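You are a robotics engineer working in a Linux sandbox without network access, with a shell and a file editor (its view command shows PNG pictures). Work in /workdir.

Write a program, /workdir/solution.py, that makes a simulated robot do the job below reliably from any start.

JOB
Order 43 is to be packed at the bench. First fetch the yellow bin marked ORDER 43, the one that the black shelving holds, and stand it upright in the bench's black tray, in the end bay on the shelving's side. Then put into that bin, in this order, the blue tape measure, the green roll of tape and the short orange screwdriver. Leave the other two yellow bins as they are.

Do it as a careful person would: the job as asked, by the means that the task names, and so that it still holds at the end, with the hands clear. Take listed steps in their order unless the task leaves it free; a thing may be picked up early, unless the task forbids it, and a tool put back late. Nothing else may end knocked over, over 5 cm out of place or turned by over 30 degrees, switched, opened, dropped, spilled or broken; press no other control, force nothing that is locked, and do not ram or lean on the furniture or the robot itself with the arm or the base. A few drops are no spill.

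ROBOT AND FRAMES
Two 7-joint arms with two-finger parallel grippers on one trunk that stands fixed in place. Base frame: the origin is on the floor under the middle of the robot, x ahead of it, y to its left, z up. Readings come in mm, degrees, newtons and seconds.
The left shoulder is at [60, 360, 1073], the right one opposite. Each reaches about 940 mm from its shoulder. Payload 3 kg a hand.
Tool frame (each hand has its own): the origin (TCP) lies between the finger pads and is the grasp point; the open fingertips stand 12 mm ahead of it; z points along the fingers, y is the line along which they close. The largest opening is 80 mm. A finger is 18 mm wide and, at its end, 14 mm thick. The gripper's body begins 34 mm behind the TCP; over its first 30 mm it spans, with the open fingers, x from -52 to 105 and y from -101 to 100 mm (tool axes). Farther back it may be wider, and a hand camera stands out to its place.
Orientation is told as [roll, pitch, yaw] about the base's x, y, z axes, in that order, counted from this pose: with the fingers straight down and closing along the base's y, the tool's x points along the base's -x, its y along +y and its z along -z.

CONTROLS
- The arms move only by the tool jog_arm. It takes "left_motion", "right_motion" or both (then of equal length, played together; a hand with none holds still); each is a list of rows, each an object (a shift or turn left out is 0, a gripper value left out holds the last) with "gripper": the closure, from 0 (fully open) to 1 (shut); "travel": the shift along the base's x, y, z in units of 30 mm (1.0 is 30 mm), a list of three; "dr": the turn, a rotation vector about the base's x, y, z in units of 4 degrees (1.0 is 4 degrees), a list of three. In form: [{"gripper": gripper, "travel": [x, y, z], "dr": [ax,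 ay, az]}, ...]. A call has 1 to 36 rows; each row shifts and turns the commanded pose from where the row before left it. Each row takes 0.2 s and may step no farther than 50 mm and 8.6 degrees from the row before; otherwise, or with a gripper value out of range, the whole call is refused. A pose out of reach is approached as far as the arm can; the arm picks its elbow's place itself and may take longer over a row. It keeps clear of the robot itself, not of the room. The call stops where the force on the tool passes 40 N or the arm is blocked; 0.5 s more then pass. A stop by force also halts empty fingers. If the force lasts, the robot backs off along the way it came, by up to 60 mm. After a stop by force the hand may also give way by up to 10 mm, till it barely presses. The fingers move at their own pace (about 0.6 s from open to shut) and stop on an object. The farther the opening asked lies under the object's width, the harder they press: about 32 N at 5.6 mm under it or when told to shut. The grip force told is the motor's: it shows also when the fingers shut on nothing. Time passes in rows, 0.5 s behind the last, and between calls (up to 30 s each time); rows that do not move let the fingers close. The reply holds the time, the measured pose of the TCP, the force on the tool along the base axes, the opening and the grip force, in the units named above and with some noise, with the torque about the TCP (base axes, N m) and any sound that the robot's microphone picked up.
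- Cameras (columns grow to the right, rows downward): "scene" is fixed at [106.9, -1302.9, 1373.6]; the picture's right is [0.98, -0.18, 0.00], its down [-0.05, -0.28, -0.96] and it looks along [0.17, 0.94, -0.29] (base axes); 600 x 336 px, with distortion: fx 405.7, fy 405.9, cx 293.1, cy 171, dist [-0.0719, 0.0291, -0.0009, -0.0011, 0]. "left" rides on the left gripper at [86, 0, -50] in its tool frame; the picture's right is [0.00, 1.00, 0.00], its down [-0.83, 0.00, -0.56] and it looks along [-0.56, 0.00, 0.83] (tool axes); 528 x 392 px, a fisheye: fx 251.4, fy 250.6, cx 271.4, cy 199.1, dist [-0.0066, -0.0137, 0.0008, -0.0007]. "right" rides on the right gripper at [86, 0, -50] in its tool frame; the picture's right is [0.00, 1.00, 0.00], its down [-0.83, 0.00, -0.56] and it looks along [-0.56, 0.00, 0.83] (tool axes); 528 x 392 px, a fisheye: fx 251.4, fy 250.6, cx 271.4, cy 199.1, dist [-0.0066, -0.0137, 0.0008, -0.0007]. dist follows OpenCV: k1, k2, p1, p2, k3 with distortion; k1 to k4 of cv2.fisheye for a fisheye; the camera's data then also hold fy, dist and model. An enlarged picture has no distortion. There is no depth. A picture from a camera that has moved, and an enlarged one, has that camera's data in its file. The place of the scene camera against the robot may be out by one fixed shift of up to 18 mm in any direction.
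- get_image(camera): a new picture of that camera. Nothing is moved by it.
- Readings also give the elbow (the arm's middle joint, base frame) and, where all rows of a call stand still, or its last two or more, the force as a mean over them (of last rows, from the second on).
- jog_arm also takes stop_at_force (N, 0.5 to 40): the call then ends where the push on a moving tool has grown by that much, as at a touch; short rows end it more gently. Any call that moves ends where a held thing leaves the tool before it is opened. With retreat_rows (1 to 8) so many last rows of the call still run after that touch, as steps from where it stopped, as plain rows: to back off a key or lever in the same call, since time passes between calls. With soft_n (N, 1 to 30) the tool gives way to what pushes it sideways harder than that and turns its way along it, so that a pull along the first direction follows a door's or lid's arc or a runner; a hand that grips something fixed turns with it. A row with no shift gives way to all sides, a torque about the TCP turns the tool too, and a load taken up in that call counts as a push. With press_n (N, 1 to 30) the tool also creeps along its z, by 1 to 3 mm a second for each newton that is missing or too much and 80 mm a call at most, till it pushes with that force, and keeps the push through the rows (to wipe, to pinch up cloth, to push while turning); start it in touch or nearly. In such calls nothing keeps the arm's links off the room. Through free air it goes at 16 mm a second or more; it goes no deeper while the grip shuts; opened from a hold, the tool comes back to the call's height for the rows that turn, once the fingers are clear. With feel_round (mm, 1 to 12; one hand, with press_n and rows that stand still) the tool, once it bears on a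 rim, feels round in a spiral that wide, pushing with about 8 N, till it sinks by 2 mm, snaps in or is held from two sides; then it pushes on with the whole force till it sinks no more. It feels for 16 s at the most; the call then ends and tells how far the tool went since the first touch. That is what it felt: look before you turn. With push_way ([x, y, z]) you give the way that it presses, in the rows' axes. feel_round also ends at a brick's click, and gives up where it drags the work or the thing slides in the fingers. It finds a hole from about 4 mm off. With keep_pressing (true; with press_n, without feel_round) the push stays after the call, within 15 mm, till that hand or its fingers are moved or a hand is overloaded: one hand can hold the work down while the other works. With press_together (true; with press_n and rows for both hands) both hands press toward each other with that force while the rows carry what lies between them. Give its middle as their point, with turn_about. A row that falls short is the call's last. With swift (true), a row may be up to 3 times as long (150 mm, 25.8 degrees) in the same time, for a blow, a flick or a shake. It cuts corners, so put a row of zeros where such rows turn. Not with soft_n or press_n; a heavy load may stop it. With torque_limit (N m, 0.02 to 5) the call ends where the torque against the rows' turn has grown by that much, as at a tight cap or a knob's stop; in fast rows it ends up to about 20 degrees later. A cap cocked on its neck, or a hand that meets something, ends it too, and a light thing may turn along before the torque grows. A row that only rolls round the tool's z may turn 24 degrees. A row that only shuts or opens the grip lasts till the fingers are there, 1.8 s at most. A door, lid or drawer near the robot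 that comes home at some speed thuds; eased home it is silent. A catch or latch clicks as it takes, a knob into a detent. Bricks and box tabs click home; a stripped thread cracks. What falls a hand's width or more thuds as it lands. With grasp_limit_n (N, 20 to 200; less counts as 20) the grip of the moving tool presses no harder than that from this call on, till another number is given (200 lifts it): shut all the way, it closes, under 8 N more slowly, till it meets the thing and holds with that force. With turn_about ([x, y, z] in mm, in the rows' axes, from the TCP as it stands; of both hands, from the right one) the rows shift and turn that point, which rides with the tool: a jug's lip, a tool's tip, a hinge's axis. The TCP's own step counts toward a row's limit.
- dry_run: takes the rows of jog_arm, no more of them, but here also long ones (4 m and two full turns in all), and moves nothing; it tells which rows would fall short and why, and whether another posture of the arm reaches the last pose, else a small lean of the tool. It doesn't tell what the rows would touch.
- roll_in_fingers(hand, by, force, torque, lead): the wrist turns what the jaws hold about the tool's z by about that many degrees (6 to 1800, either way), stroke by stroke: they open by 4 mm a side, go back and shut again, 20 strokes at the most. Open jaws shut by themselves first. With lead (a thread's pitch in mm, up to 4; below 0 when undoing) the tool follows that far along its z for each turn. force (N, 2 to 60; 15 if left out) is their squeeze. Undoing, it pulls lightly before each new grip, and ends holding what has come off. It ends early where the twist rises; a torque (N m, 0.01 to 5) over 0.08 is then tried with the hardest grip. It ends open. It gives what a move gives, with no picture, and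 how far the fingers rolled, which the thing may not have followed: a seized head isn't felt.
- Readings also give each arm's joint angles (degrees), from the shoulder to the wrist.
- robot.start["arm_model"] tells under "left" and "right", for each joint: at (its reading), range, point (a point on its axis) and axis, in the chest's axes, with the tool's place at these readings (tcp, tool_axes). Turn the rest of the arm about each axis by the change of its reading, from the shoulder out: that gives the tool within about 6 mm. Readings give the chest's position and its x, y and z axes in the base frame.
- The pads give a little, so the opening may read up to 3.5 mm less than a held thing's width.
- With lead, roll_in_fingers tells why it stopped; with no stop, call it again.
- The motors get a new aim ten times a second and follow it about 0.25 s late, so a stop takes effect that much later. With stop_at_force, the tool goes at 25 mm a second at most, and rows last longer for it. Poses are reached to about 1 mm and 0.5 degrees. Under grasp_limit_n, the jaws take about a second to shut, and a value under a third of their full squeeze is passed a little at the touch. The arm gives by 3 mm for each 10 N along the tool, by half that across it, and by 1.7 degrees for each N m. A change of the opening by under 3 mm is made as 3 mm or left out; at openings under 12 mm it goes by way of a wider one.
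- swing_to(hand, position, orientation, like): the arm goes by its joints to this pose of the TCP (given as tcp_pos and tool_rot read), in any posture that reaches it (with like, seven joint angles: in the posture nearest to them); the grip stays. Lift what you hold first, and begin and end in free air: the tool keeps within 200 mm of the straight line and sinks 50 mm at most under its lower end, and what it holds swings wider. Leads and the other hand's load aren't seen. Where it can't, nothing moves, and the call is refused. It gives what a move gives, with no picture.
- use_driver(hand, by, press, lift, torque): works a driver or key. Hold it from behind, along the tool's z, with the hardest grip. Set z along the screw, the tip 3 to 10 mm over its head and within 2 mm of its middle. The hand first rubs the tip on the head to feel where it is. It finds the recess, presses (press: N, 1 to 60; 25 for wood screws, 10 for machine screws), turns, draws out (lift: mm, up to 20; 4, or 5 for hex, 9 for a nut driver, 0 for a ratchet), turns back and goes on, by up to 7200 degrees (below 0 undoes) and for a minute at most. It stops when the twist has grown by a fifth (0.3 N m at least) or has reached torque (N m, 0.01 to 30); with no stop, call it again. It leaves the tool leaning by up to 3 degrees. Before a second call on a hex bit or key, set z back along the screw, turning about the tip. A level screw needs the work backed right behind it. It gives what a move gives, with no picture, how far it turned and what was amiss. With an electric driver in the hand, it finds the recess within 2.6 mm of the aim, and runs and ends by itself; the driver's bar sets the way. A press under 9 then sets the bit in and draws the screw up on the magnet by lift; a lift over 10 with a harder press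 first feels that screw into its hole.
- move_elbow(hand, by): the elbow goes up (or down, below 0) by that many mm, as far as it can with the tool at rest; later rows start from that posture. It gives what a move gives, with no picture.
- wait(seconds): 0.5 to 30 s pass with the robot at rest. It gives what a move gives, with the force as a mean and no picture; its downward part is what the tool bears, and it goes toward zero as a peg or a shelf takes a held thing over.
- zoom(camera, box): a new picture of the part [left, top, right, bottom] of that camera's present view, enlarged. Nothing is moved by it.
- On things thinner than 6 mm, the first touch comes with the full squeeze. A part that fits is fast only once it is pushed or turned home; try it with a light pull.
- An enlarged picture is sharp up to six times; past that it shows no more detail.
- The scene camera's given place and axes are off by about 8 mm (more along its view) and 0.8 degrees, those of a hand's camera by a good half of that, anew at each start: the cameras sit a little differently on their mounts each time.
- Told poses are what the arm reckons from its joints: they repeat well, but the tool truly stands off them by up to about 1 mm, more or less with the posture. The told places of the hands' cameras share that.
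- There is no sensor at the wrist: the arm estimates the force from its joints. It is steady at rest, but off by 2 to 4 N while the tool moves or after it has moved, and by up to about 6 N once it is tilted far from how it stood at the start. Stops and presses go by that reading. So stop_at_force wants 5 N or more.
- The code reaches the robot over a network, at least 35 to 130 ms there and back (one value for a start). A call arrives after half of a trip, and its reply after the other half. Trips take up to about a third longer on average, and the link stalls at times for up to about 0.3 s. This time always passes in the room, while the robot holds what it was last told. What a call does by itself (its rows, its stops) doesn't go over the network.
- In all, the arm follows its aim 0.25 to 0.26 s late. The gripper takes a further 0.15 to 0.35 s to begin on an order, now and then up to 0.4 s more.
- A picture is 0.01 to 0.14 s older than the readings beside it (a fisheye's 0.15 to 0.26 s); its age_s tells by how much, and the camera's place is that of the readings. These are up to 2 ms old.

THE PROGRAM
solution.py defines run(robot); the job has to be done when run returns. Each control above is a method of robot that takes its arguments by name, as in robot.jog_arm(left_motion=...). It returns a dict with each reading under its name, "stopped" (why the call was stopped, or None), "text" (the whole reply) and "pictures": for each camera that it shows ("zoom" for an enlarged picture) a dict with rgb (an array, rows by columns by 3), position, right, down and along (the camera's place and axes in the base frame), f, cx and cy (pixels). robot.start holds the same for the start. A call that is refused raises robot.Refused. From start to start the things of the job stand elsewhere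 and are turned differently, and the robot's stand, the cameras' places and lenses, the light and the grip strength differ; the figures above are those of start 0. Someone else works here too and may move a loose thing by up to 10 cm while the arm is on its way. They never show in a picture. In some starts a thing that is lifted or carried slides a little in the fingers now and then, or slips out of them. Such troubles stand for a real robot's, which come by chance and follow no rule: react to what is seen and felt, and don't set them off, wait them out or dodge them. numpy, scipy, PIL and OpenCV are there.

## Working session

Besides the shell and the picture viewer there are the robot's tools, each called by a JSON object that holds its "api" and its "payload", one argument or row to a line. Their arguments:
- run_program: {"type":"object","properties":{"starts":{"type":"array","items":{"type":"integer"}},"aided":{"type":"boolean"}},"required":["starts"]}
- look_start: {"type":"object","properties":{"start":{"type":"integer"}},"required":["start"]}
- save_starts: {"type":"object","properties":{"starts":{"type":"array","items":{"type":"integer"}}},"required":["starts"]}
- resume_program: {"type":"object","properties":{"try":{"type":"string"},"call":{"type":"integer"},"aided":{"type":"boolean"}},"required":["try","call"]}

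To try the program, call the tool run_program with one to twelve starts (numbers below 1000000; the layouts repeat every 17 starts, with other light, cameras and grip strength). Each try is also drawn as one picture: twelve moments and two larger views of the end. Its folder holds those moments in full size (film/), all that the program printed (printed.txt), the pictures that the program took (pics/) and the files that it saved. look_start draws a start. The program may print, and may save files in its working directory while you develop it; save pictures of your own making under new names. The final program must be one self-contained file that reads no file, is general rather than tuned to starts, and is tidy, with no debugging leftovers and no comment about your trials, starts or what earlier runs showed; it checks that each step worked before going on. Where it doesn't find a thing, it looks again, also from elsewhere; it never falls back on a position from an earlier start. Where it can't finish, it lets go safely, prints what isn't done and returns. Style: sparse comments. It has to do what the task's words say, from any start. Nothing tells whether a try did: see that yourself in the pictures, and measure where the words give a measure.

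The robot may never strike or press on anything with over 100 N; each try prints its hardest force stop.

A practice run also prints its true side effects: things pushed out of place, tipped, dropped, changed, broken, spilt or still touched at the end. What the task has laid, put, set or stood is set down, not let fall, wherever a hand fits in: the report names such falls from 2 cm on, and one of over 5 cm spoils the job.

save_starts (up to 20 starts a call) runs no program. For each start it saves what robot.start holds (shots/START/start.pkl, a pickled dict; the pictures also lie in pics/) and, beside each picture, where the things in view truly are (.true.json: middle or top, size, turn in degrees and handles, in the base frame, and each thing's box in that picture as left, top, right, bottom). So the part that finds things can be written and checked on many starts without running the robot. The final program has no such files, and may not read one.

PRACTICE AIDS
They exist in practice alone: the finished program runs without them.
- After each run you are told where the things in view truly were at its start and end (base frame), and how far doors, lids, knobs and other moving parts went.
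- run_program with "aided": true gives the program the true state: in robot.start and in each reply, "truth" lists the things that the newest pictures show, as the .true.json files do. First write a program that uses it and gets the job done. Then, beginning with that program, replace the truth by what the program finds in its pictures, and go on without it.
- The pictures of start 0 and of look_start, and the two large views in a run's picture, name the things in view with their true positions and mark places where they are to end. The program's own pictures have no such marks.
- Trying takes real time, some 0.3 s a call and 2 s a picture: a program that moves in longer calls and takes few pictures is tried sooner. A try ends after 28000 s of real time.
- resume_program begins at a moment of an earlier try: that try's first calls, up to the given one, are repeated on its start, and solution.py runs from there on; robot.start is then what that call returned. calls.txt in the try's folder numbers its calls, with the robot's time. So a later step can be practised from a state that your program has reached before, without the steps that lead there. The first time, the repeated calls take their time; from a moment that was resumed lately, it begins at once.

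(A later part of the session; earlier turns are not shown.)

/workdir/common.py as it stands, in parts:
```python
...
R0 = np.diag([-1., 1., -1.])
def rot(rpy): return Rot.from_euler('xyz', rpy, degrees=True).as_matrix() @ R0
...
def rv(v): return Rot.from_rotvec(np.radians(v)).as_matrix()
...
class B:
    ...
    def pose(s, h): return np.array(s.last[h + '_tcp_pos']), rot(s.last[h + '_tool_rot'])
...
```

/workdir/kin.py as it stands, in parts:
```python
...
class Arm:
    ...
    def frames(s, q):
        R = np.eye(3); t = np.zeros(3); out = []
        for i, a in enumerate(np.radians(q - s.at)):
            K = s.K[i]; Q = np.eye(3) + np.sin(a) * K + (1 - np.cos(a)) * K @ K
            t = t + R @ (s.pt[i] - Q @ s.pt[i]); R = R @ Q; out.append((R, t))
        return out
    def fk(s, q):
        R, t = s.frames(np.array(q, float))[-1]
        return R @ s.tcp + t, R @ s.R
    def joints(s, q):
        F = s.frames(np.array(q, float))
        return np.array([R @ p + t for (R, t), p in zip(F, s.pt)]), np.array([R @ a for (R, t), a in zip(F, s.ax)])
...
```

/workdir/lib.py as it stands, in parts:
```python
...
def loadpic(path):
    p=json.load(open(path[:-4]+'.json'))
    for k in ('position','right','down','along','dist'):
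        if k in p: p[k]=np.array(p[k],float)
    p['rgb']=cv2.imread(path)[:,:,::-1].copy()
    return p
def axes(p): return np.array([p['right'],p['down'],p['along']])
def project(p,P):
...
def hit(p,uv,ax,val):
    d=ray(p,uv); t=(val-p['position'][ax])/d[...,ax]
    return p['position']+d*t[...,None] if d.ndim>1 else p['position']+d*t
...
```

View /workdir/pics/a.png

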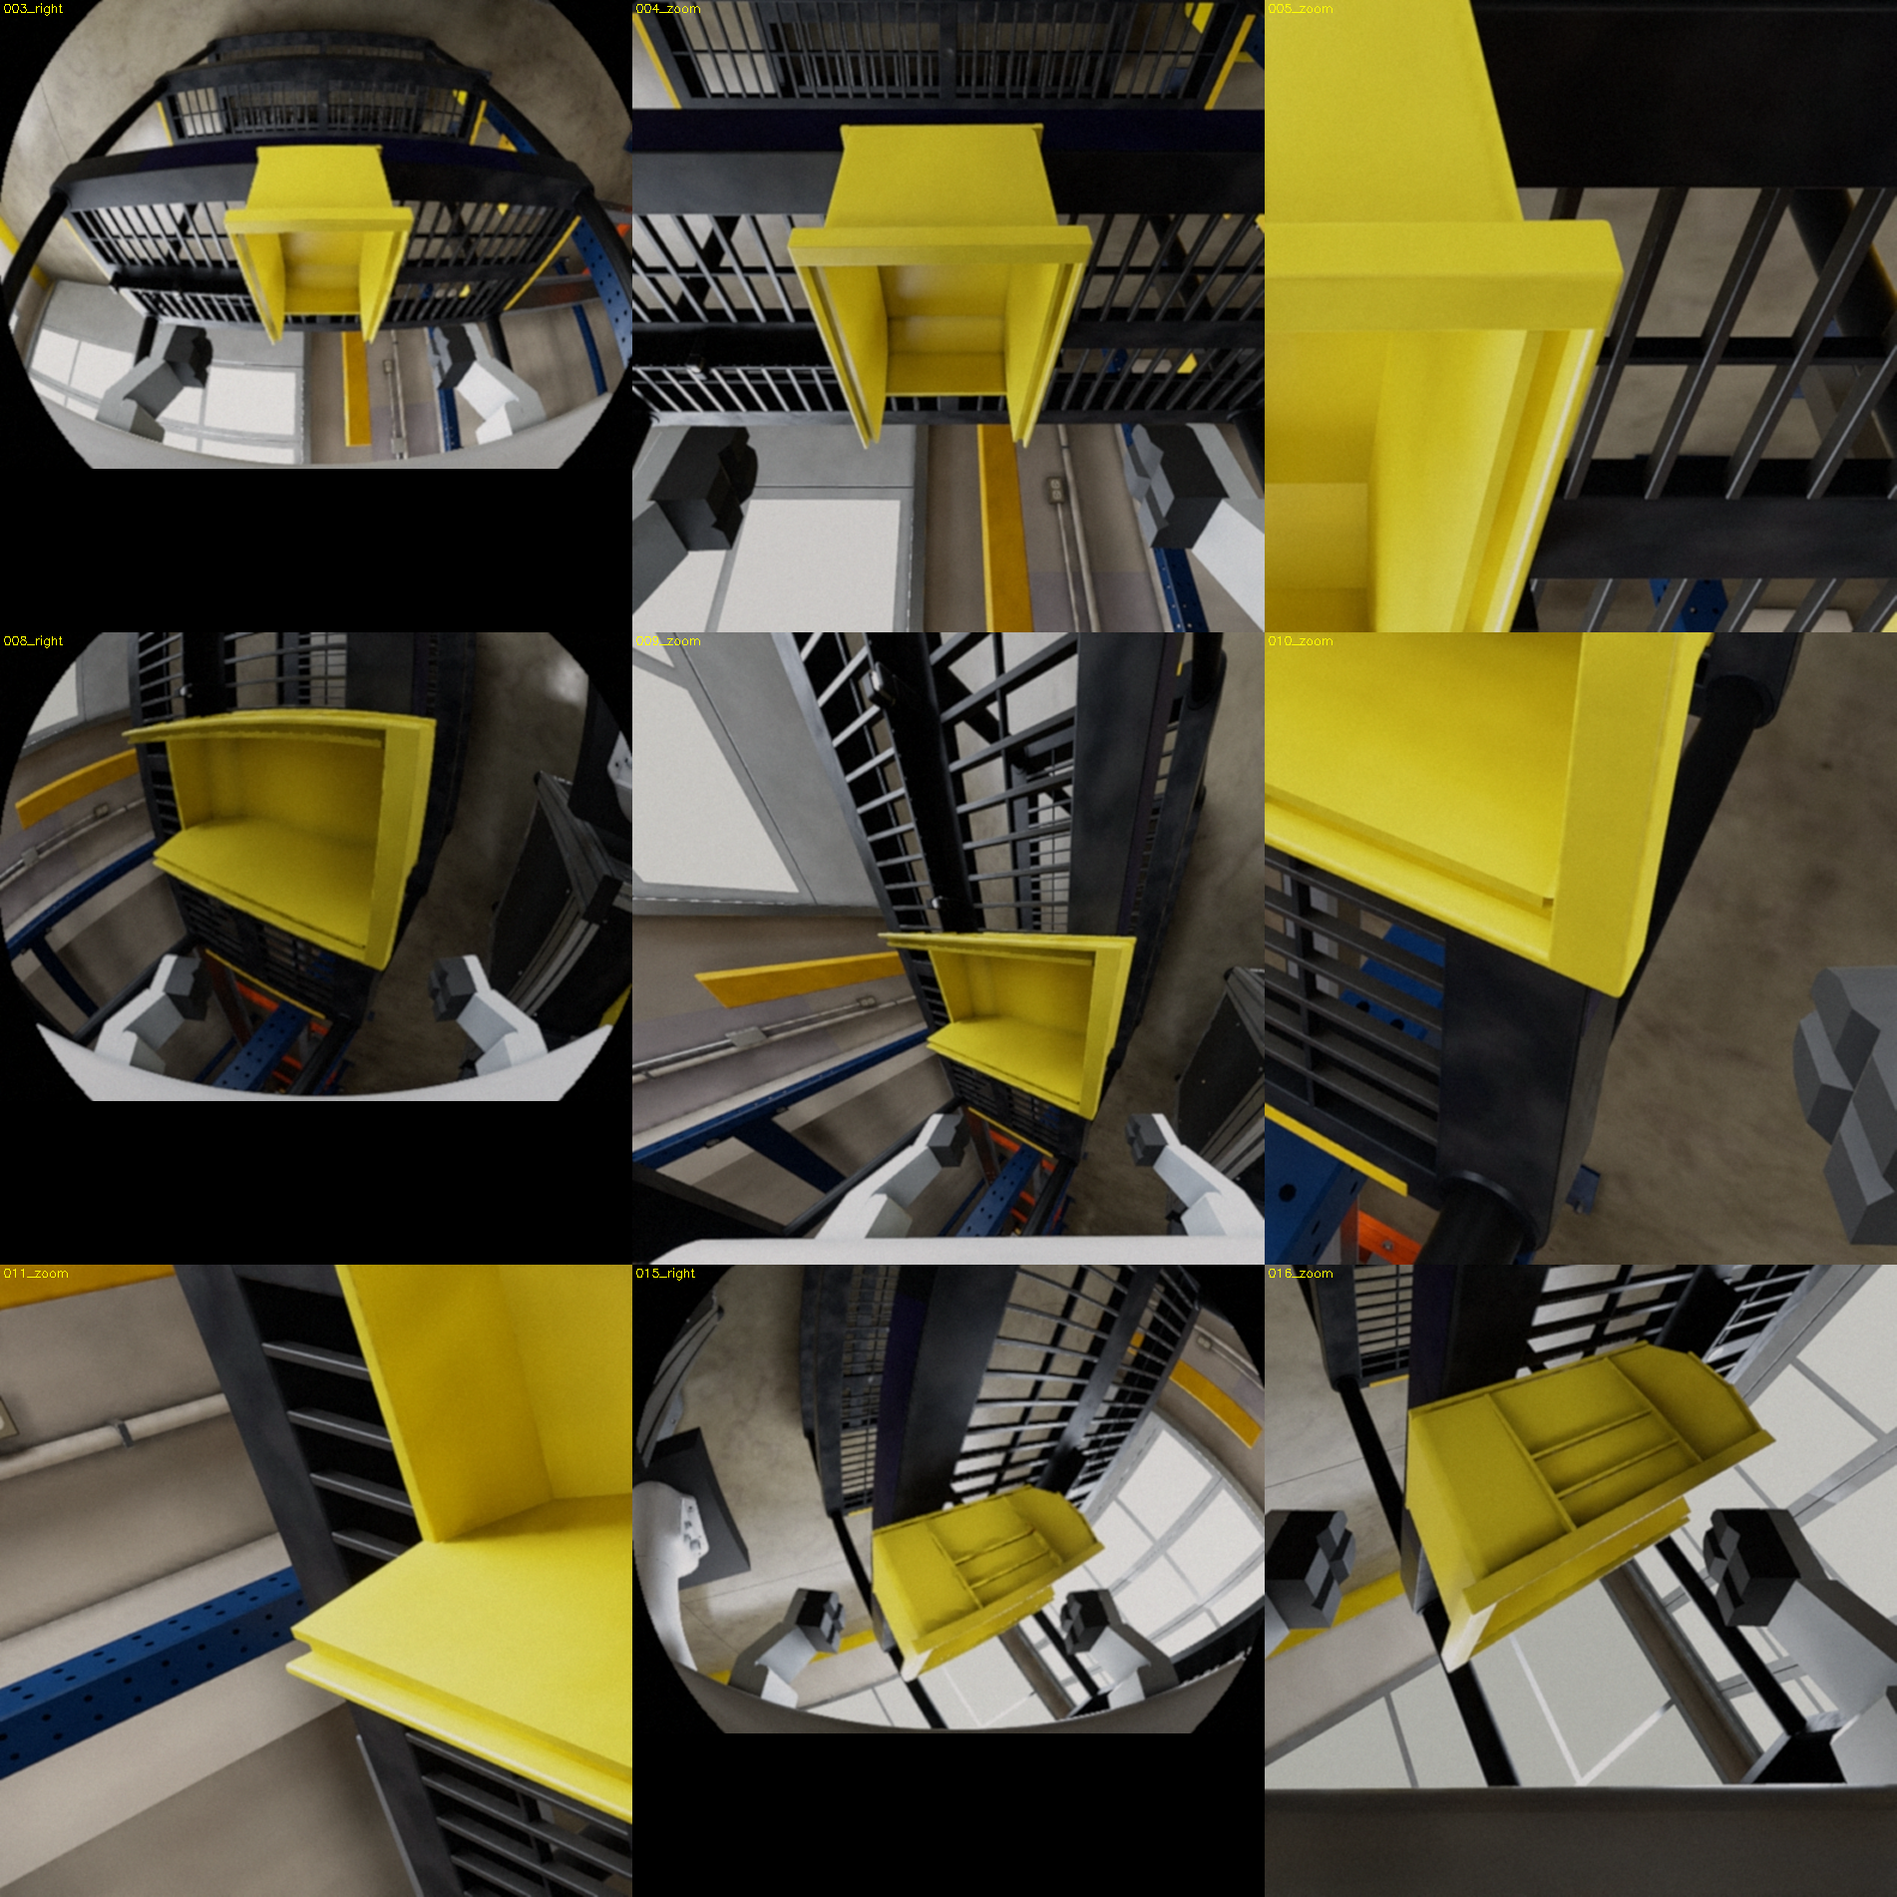

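View /workdir/pics/b.png

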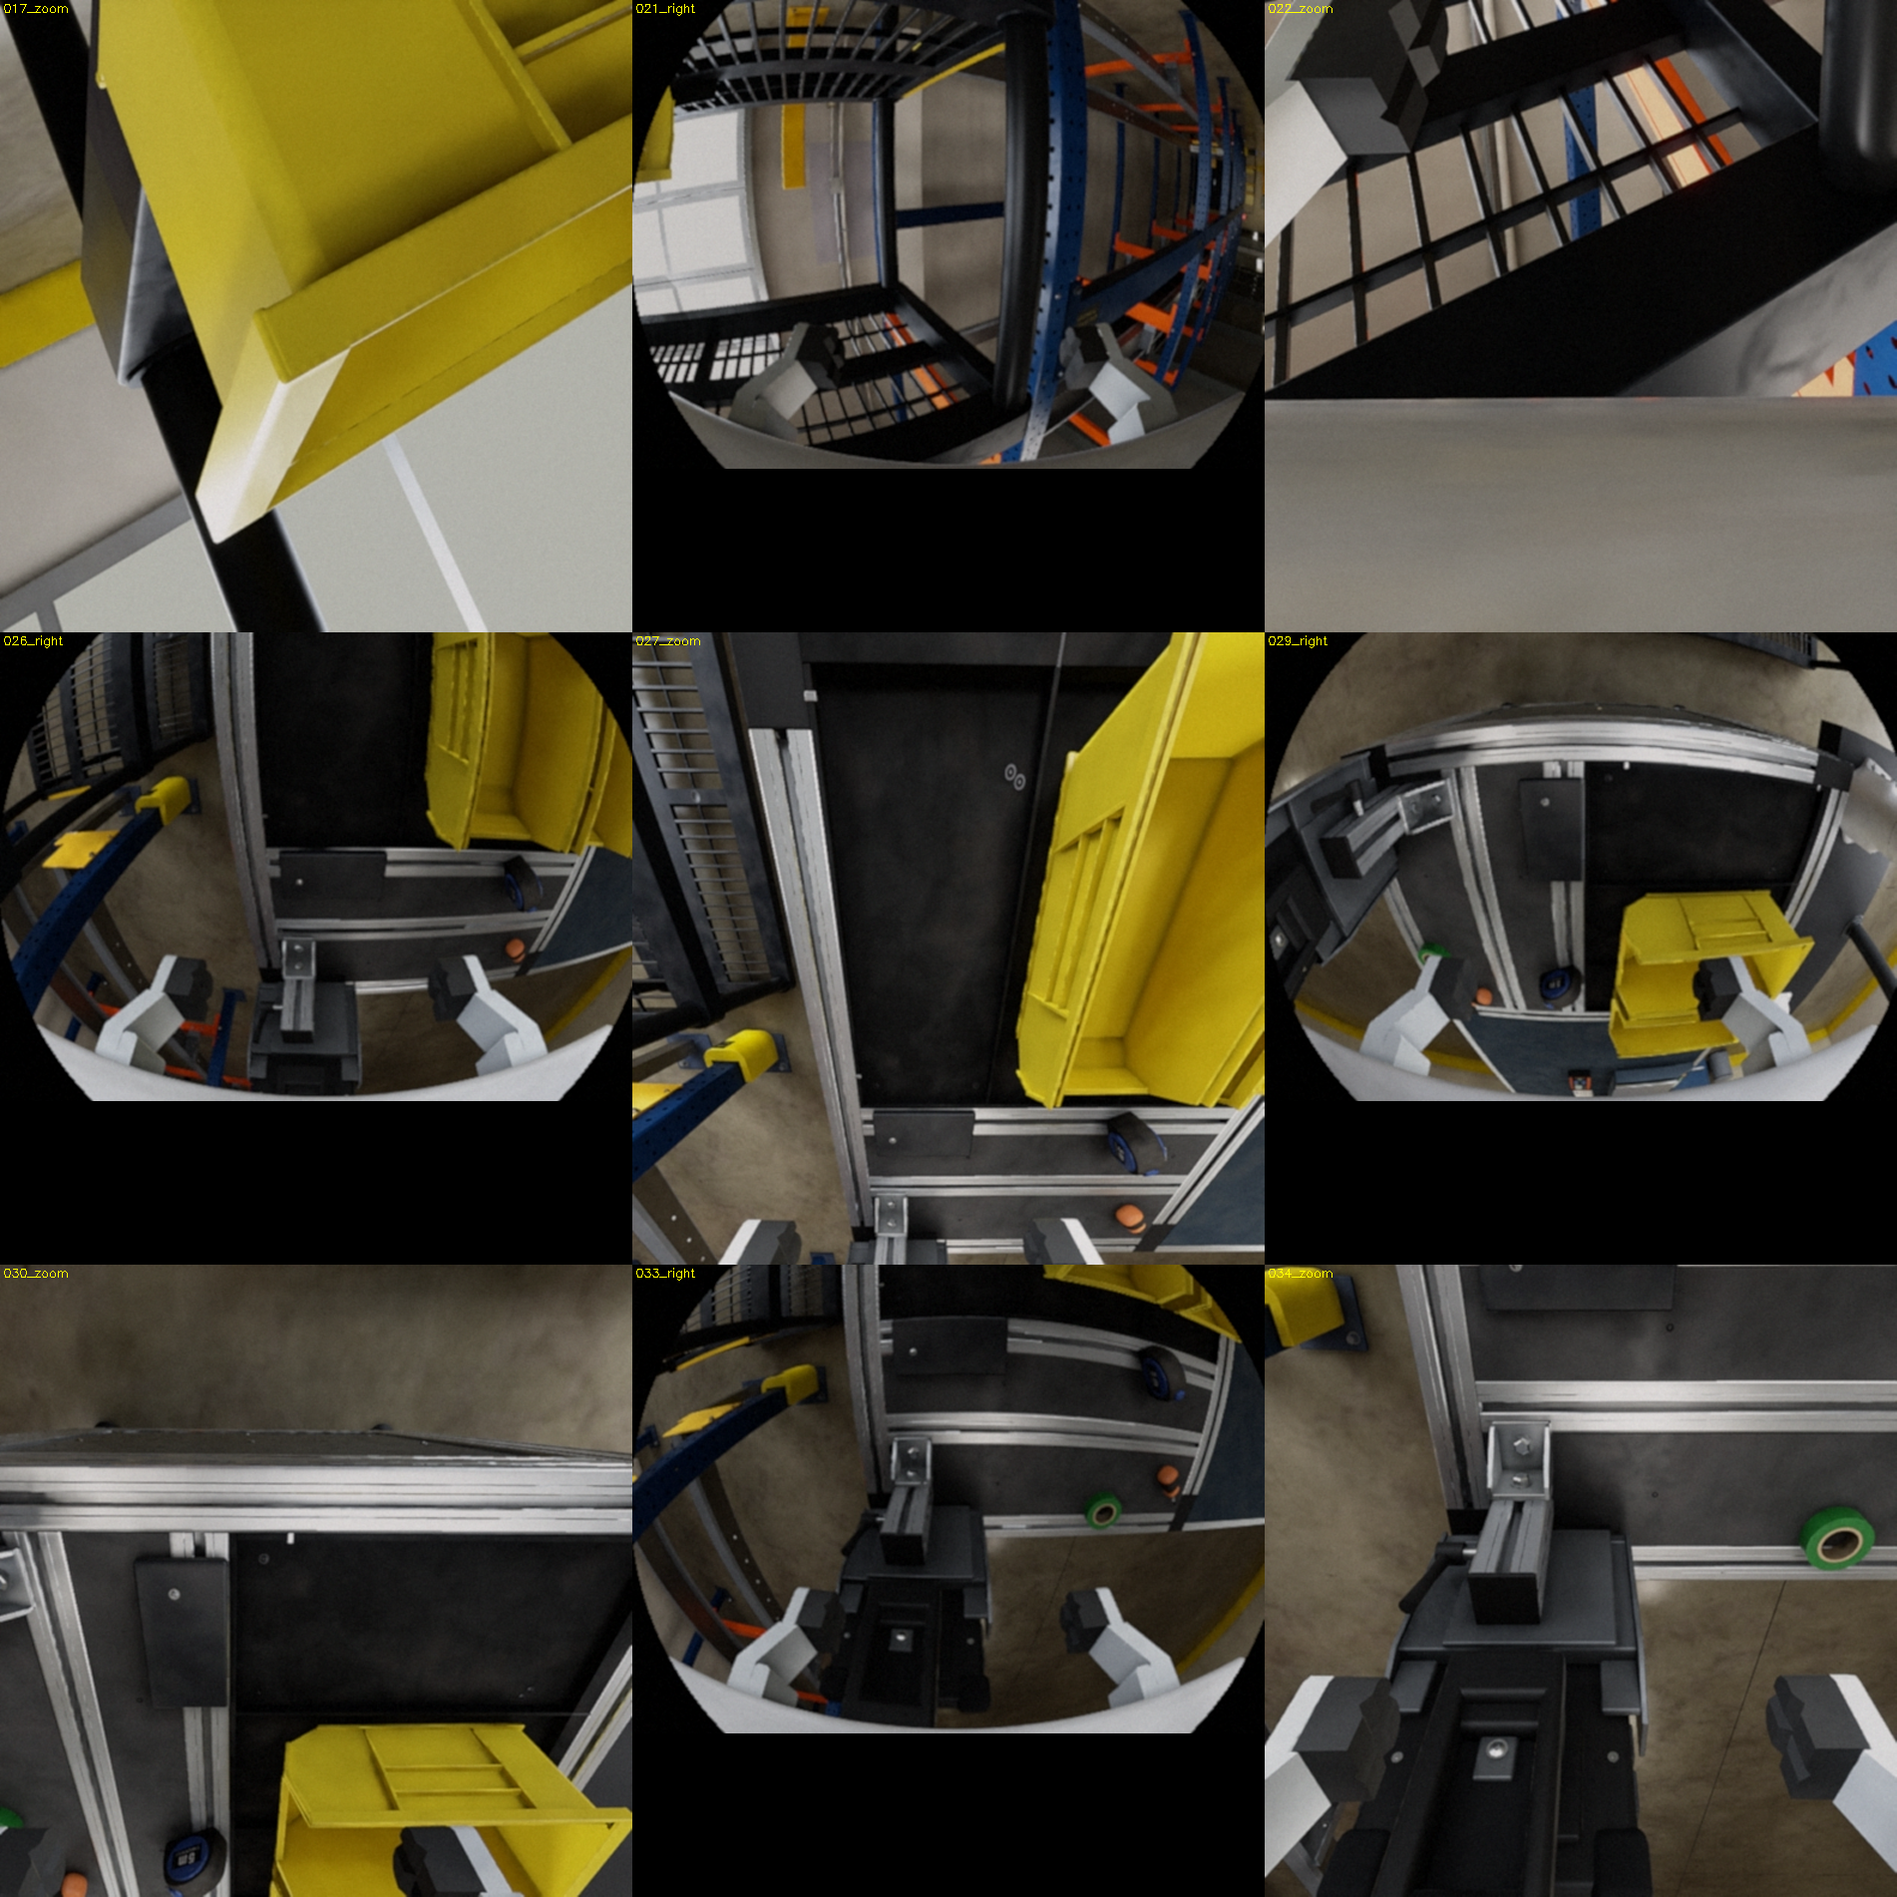

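```bash
cd /workdir; cat > ba.py <<'E'
from lib import *
from scipy.optimize import least_squares
np.set_printoptions(precision=1,suppress=True)
D='runs/004_start4/pics/'
def o(name,ox,oy,d): return [(name,k,((v[0]-ox+.5)/1.2-.5,(v[1]-oy+.5)/1.2-.5)) for k,v in d.items()]
obs=o('004_zoom',634,0,{'top-':(790,249),'top+':(1095,246),'lip-':(796,229),'lip+':(1090,226),'bb-':(845,126),'bb+':(1045,125),'ft-':(868,449),'ft+':(1030,447),'fw-':(889,396),'fw+':(1010,394),'sl-':(890,355),'sl+':(1008,353),'fl-':(891,318),'fl+':(1007,317)})
obs+=o('005_zoom',1268,0,{'lip+':(1612,220),'top+':(1627,272),'ti+':(1603,330)})
obs+=o('010_zoom',1268,634,{'top+':(1622,999),'lip+':(1649,952),'ti+':(1556,963),'lb+':(1549,901)})
obs+=o('011_zoom',0,1268,{'ft+':(287,1671),'lf+':(292,1634),'fw+':(430,1546),'sl+':(554,1502)})
obs+=o('008_right',0,634,{'top-':(436,721),'top+':(385,971),'ft-':(123,736),'ft+':(153,866)})
obs+=o('016_zoom',1268,1268,{'bb+':(1414,1414),'bf+':(1650,1346),'so+':(1694,1357),'ft+':(1780,1444),'top+':(1473,1618),'top-':(1457,1675),'lip+':(1464,1601),'lip-':(1449,1662)})
obs+=o('017_zoom',0,0,{'lip+':(258,313),'top+':(285,383),'top-':(217,544),'lip-':(196,494),'ti+':(352,347)})
pics={n:loadpic(D+n+'.png') for n,_,_ in obs}
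init=dict(top=(71,-134,127),lip=(71,-134,115),bb=(63,-119,0),ft=(71,134,127),fw=(58,134,65),sl=(58,130,35),fl=(58,91,4),ti=(68,-119,127),lb=(58,-117,115),lf=(58,125,115),bf=(63,91,0),so=(63,134,35))
names=list(init)
def cam(p,c):
    A=axes(p); q=dict(p); q['position']=p['position']+c[:3]@A
    q['right'],q['down'],q['along']=Rot.from_rotvec(np.radians(c[3:6])).as_matrix().T@A
    return q
def res(x,show=False):
    c=x[:6]; r=[c[:3]/3,c[3:]/.3]; pose=x[6:9]; G=x[9:].reshape(-1,3)
    a=np.radians(-89+pose[2]); f=np.array([np.cos(a),np.sin(a),0]); s=np.array([-f[1],f[0],0])
    for n,k,uv in obs:
        g=G[names.index(k[:-1])]; P=np.array([120+pose[0],-833+pose[1],998])+s*g[0]*(1 if k[-1]=='+' else -1)+f*g[1]+[0,0,g[2]]
        e=project(cam(pics[n],c),P)-uv; r.append(e)
        if show and np.abs(e).max()>1.5: print(n,k,e)
    r.append(pose/.3); r.append((G-np.array(list(init.values()))).ravel()/20); r.append([(G[0,2]-127)*3,G[2,2]*3,G[-2,2]*3])
    return np.concatenate(r)
x=least_squares(res,np.r_[np.zeros(9),np.array(list(init.values())).ravel()],loss='soft_l1').x
res(x,True); print(np.round(x[:9],2).tolist())
for n,g in zip(names,x[9:].reshape(-1,3)): print(n,g)
c=x[:6]
P=lambda n:cam(loadpic(D+n+'.png'),c)
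u=lambda v,ox,oy:((v[0]-ox+.5)/1.2-.5,(v[1]-oy+.5)/1.2-.5)
print('shelf front top',hit(P('004_zoom'),u((700,152),634,0),2,998),hit(P('004_zoom'),u((1200,152),634,0),2,998))
print('shelf ends',hit(P('003_right'),u((52,190),0,0),2,998),hit(P('003_right'),u((595,188),0,0),2,998))
print('top shelf under',hit(P('022_zoom'),u((1620,396),1268,0),1,-733),hit(P('022_zoom'),u((1900,230),1268,0),1,-733))
print('bay',[hit(P('027_zoom'),u(v,634,634),2,826) for v in [(812,731),(863,1110),(808,664),(1063,667),(988,1105)]])
print('bay',[hit(P('030_zoom'),u(v,0,1268),2,826) for v in [(230,1537),(630,1538),(237,1716),(590,1718)]])
print('plate',[hit(P('030_zoom'),u(v,0,1268),2,834) for v in [(135,1565),(228,1565),(150,1712),(232,1712)]])
E
python3 ba.py
```

```text
004_zoom top- [-0.5 -1.8]
010_zoom top+ [ 1.6 -0.6]
010_zoom lip+ [-0.4 -2.2]
008_right top- [-11.9   6.2]
016_zoom top+ [3.4 0.1]
016_zoom top- [-3.8  0.6]
016_zoom lip+ [ 1.6 -5.9]
016_zoom lip- [-3.1 -3.3]
017_zoom lip+ [-2.9  2.5]
[0.0, 0.88, 2.66, 0.01, 0.52, -0.04, -0.68, -0.0, -0.06]
top [  70.6 -132.8  126.9]
lip [  70.6 -133.1  114.9]
bb [  66.2 -117.5    0.1]
ft [ 69.8 121.  125.4]
fw [ 58.6 130.6  69.6]
sl [ 60.1 126.   25.8]
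fl [57.9 93.4  4.3]
ti [  69.4 -119.9  126.8]
lb [  62.1 -115.5  120.4]
lf [ 62.5 124.5 119. ]
bf [62.6 96.   0. ]
so [ 62.3 129.2  24.9]
shelf front top [ -52.8 -737.1  998. ] [ 295.8 -734.9  998. ]
shelf ends [-320.1 -747.2  998. ] [ 554.6 -740.1  998. ]
top shelf under [ 414.5 -733.  1391. ] [ 535.8 -733.  1395.6]
bay [array([ 294.7, -393.4,  826. ]), array([ 600.5, -389.6,  826. ]), array([ 267.9, -390.5,  826. ]), array([ 266.7, -224.1,  826. ]), array([ 592.9, -226.3,  826. ])]
bay [array([ 602. , -390.5,  826. ]), array([ 302. , -392.2,  826. ]), array([ 595.1, -225.3,  826. ]), array([ 250.5, -224.1,  826. ])]
plate [array([ 673.1, -371.6,  834. ]), array([ 603.4, -372.1,  834. ]), array([ 676.2, -235.6,  834. ]), array([ 599.9, -235.9,  834. ])]
```

```bash
cd /workdir; cat > simik.py <<'E'
from kin import *
from common import rot, rpy
import pickle, re, sys
np.set_printoptions(precision=1,suppress=True,linewidth=200)
def jac(A,q):
    F=A.frames(q); R,t=F[-1]; p=R@A.tcp+t; Rt=R@A.R
    P=np.array([R@a+t for (R,t),a in zip(F,A.pt)]); Z=np.array([R@a for (R,t),a in zip(F,A.ax)])
    return p,Rt,np.vstack([np.cross(Z,p-P).T/1000,Z.T])
def follow(A,q,p1,R1,W=np.ones(7),n=30,null=None):
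    q=np.array(q,float); p0,R0=A.fk(q); w=Rot.from_matrix(R1@R0.T).as_rotvec()
    for k in range(1,n+1):
        pt=p0+(p1-p0)*k/n; Rt=Rot.from_rotvec(w*k/n).as_matrix()@R0
        for it in range(3):
            p,R,J=jac(A,q); e=np.r_[(pt-p)/1000,Rot.from_matrix(Rt@R.T).as_rotvec()]
            Jp=(W[:,None]*J.T)@np.linalg.inv(J@(W[:,None]*J.T)+1e-6*np.eye(6))
            q=q+np.degrees(Jp@e)
    return q
def parse(fn):
    out=[]
    for l in open(fn):
        m=re.match(r'move t \S+ (\[.*?\]) (\[.*?\]).* q (\[.*?\])',l)
        if m: out.append([np.array(eval(g)) for g in m.groups()])
    return out
if __name__=='__main__':
    d=pickle.load(open('shots/4/start.pkl','rb')); A=Arm(d,'right'); q=A.at
    for p,r,q1 in parse('runs/004_start4/printed.txt'):
        print(follow(A,q,p,rot(r)),q1); q=q1
    A=Arm(d,'left'); q=A.at
    for p,r,q1 in parse('runs/003_start4/printed.txt'):
        print(follow(A,q,p,rot(r)),q1); q=q1
E
python3 simik.py
```

```text
[-16.1 -47.2 -12.6 132.2  -9.2  94.1  19.7] [-16.4 -47.1 -12.5 132.2  -9.   94.   19.5]
[-39.9 -62.8 -17.7 141.  -25.2  88.6  38.1] [-39.8 -62.8 -17.8 141.  -25.2  88.6  38.2]
[-20.4 -74.8 -32.7 151.4 -56.2  81.3 -35.9] [-20.6 -74.7 -32.8 151.4 -56.1  81.1 -36. ]
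[-26.5 -44.5 -11.9 142.3 -25.9  71.4  60.5] [-26.4 -44.5 -12.  142.3 -26.   71.4  60.6]
[-49.8 -33.2  10.1 145.  -32.1  58.5 144.2] [-89.4 -47.   43.7 146.7   1.1  51.2 118.6]
[-61.4 -41.   28.9 140.   -6.5  58.8  56.7] [-65.9 -42.8  32.2 140.2  -2.6  58.5  53.5]
[-77.  -50.9  34.8 166.  -18.5 -10.3  44.9] [-77.  -50.8  34.9 166.  -17.5 -10.3  44. ]
[-12.2 -21.4   6.2 129.3   2.3  71.7  -6.9] [-12.  -21.4   6.  129.3   2.3  71.7  -6.9]
[ -8.2 -20.2  12.3 135.2   4.8  64.4   1.2] [ -7.9 -20.1  12.  135.2   4.7  64.5   1.3]
[ -4.   -2.1   1.9 116.7  -0.4  65.6 -92.3] [ -3.4  -2.1   1.3 116.7  -0.4  65.6 -92.3]
[ 4.1 15.2  1.6 86.8 -0.7 78.3  6. ] [ 4.1 15.2  1.5 86.8 -0.7 78.2  6. ]
[ 34.7   2.6 -13.6 105.4  -2.7  65.5 -62.8] [ 32.7   2.6 -11.5 105.3  -2.7  65.5 -62.7]
[ 34.3   2.7 -13.2 105.2  -2.6  65.7  27.3] [ 32.9   2.6 -11.7 105.3  -2.7  65.7  27.4]
[ 34.5   2.7 -13.4 105.   -2.7  66.  117.4] [ 33.1   2.7 -11.9 105.   -2.8  66.  117.5]
[ 34.    2.6 -12.7 105.4  -3.1  65.5 163. ] [  77.4   90.4 -125.2   99.    86.7  117.7  118.5]
[  77.8   90.8 -125.1   99.7   87.2  117.2  118.6] [  77.1   91.8 -126.    99.7   88.2  118.2  118.6]
```

```bash
cd /workdir; cat > fam.py <<'E'
from simik import *
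from common import rv
rng=np.random.default_rng(0)
def ik(A,q,p1,R1,it=80):
    q=np.array(q,float)
    for k in range(it):
        p,R,J=jac(A,q); e=np.r_[(p1-p)/1000,Rot.from_matrix(R1@R.T).as_rotvec()]
        if np.abs(e).max()<1e-4: return q
        d=np.degrees(J.T@np.linalg.solve(J@J.T+1e-4*np.eye(6),e)); q=np.clip(q+d*min(1,20/np.abs(d).max()),A.lo,A.hi)
def family(A,p,R,n=150):
    S=[]
    for i in range(n):
        q=ik(A,rng.uniform(A.lo,A.hi),np.array(p,float),R)
        if q is not None: S.append(q)
    return sorted(S,key=lambda q:q[4])
if __name__=='__main__':
    d=pickle.load(open('shots/4/start.pkl','rb')); A=Arm(d,'right')
    for name,p,R in [('shelf',[120,-706,1115],rv([-8,0,0])@rot([0,0,0])),('bay',[315,-306,931],rv([0,0,90])@rv([-8,0,0])@rot([0,0,0]))]:
        print(name)
        last=None
        for q in family(A,p,R,300):
            if abs(q[2])<100 and (last is None or np.abs(q-last).max()>10):
                print(q,'margin',min((q-A.lo).min(),(A.hi-q).min()).round(), 'elbow',A.joints(q)[0][3],'wrist',A.joints(q)[0][4]); last=q
E
python3 fam.py
```

```text
shelf
[ 13.9 -99.  -47.1 144.5 -66.5 118.7 -20.4] margin 0.0 elbow [-237.  -495.8 1079. ] wrist [  37.6 -646.8 1315.7]
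[ -7.3 -76.1 -48.6 147.1 -54.2  94.2 -32.4] margin 23.0 elbow [-239. -384. 1202.] wrist [  45.7 -630.5 1313.4]
[-18.  -65.7 -45.4 148.5 -46.6  84.  -39.4] margin 25.0 elbow [-209.4 -334.3 1255.7] wrist [  52.1 -621.8 1312.1]
[-32.2 -55.2 -37.7 150.2 -36.   74.  -49.1] margin 24.0 elbow [-154.9 -284.2 1306.8] wrist [  62.4 -611.3 1310.7]
[-44.2 -49.2 -29.3 151.2 -27.1  68.5 -56.9] margin 23.0 elbow [-106.  -254.9 1333.7] wrist [  72.1 -604.1 1309.7]
[-58.5 -44.9 -18.  152.1 -16.7  64.5 -66. ] margin 22.0 elbow [ -49.1 -230.7 1352.2] wrist [  84.3 -597.5 1308.7]
[-70.3 -43.1  -7.9 152.5  -8.2  62.8 -73.3] margin 22.0 elbow [  -3.2 -216.9 1359.5] wrist [  94.7 -593.7 1308.2]
[-80.5 -42.7   0.9 152.6  -0.9  62.2 -79.4] margin 21.0 elbow [  36.  -208.4 1361.1] wrist [ 104.  -591.5 1307.9]
[-92.3 -43.5  11.1 152.5   7.6  62.7 -86.7] margin 21.0 elbow [  82.3 -202.  1357.8] wrist [ 115.1 -590.1 1307.7]
[-109.7  -47.5   25.6  151.8   20.5   65.7  -97.8] margin 22.0 elbow [ 155.  -200.2 1341.4] wrist [ 132.  -590.8 1307.8]
[-120.7  -52.1   34.   151.    29.1   69.5 -105.2] margin 23.0 elbow [ 205.7 -205.5 1321. ] wrist [ 143.3 -593.  1308.1]
[-130.9  -58.2   40.7  150.    37.1   74.8 -112.3] margin 24.0 elbow [ 255.  -217.5 1292.7] wrist [ 153.6 -596.6 1308.6]
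[-159.   -84.9   49.7  146.4   57.9  100.4 -131.6] margin 5.0 elbow [ 372.  -308.1 1154.4] wrist [ 178.6 -612.  1310.8]
bay
[ -30.   -15.3   36.7  154.1 -164.   -31.2   83.2] margin 0.0 elbow [  67.5 -307.5 1395.1] wrist [ 372.7 -316.4 1148.1]
```

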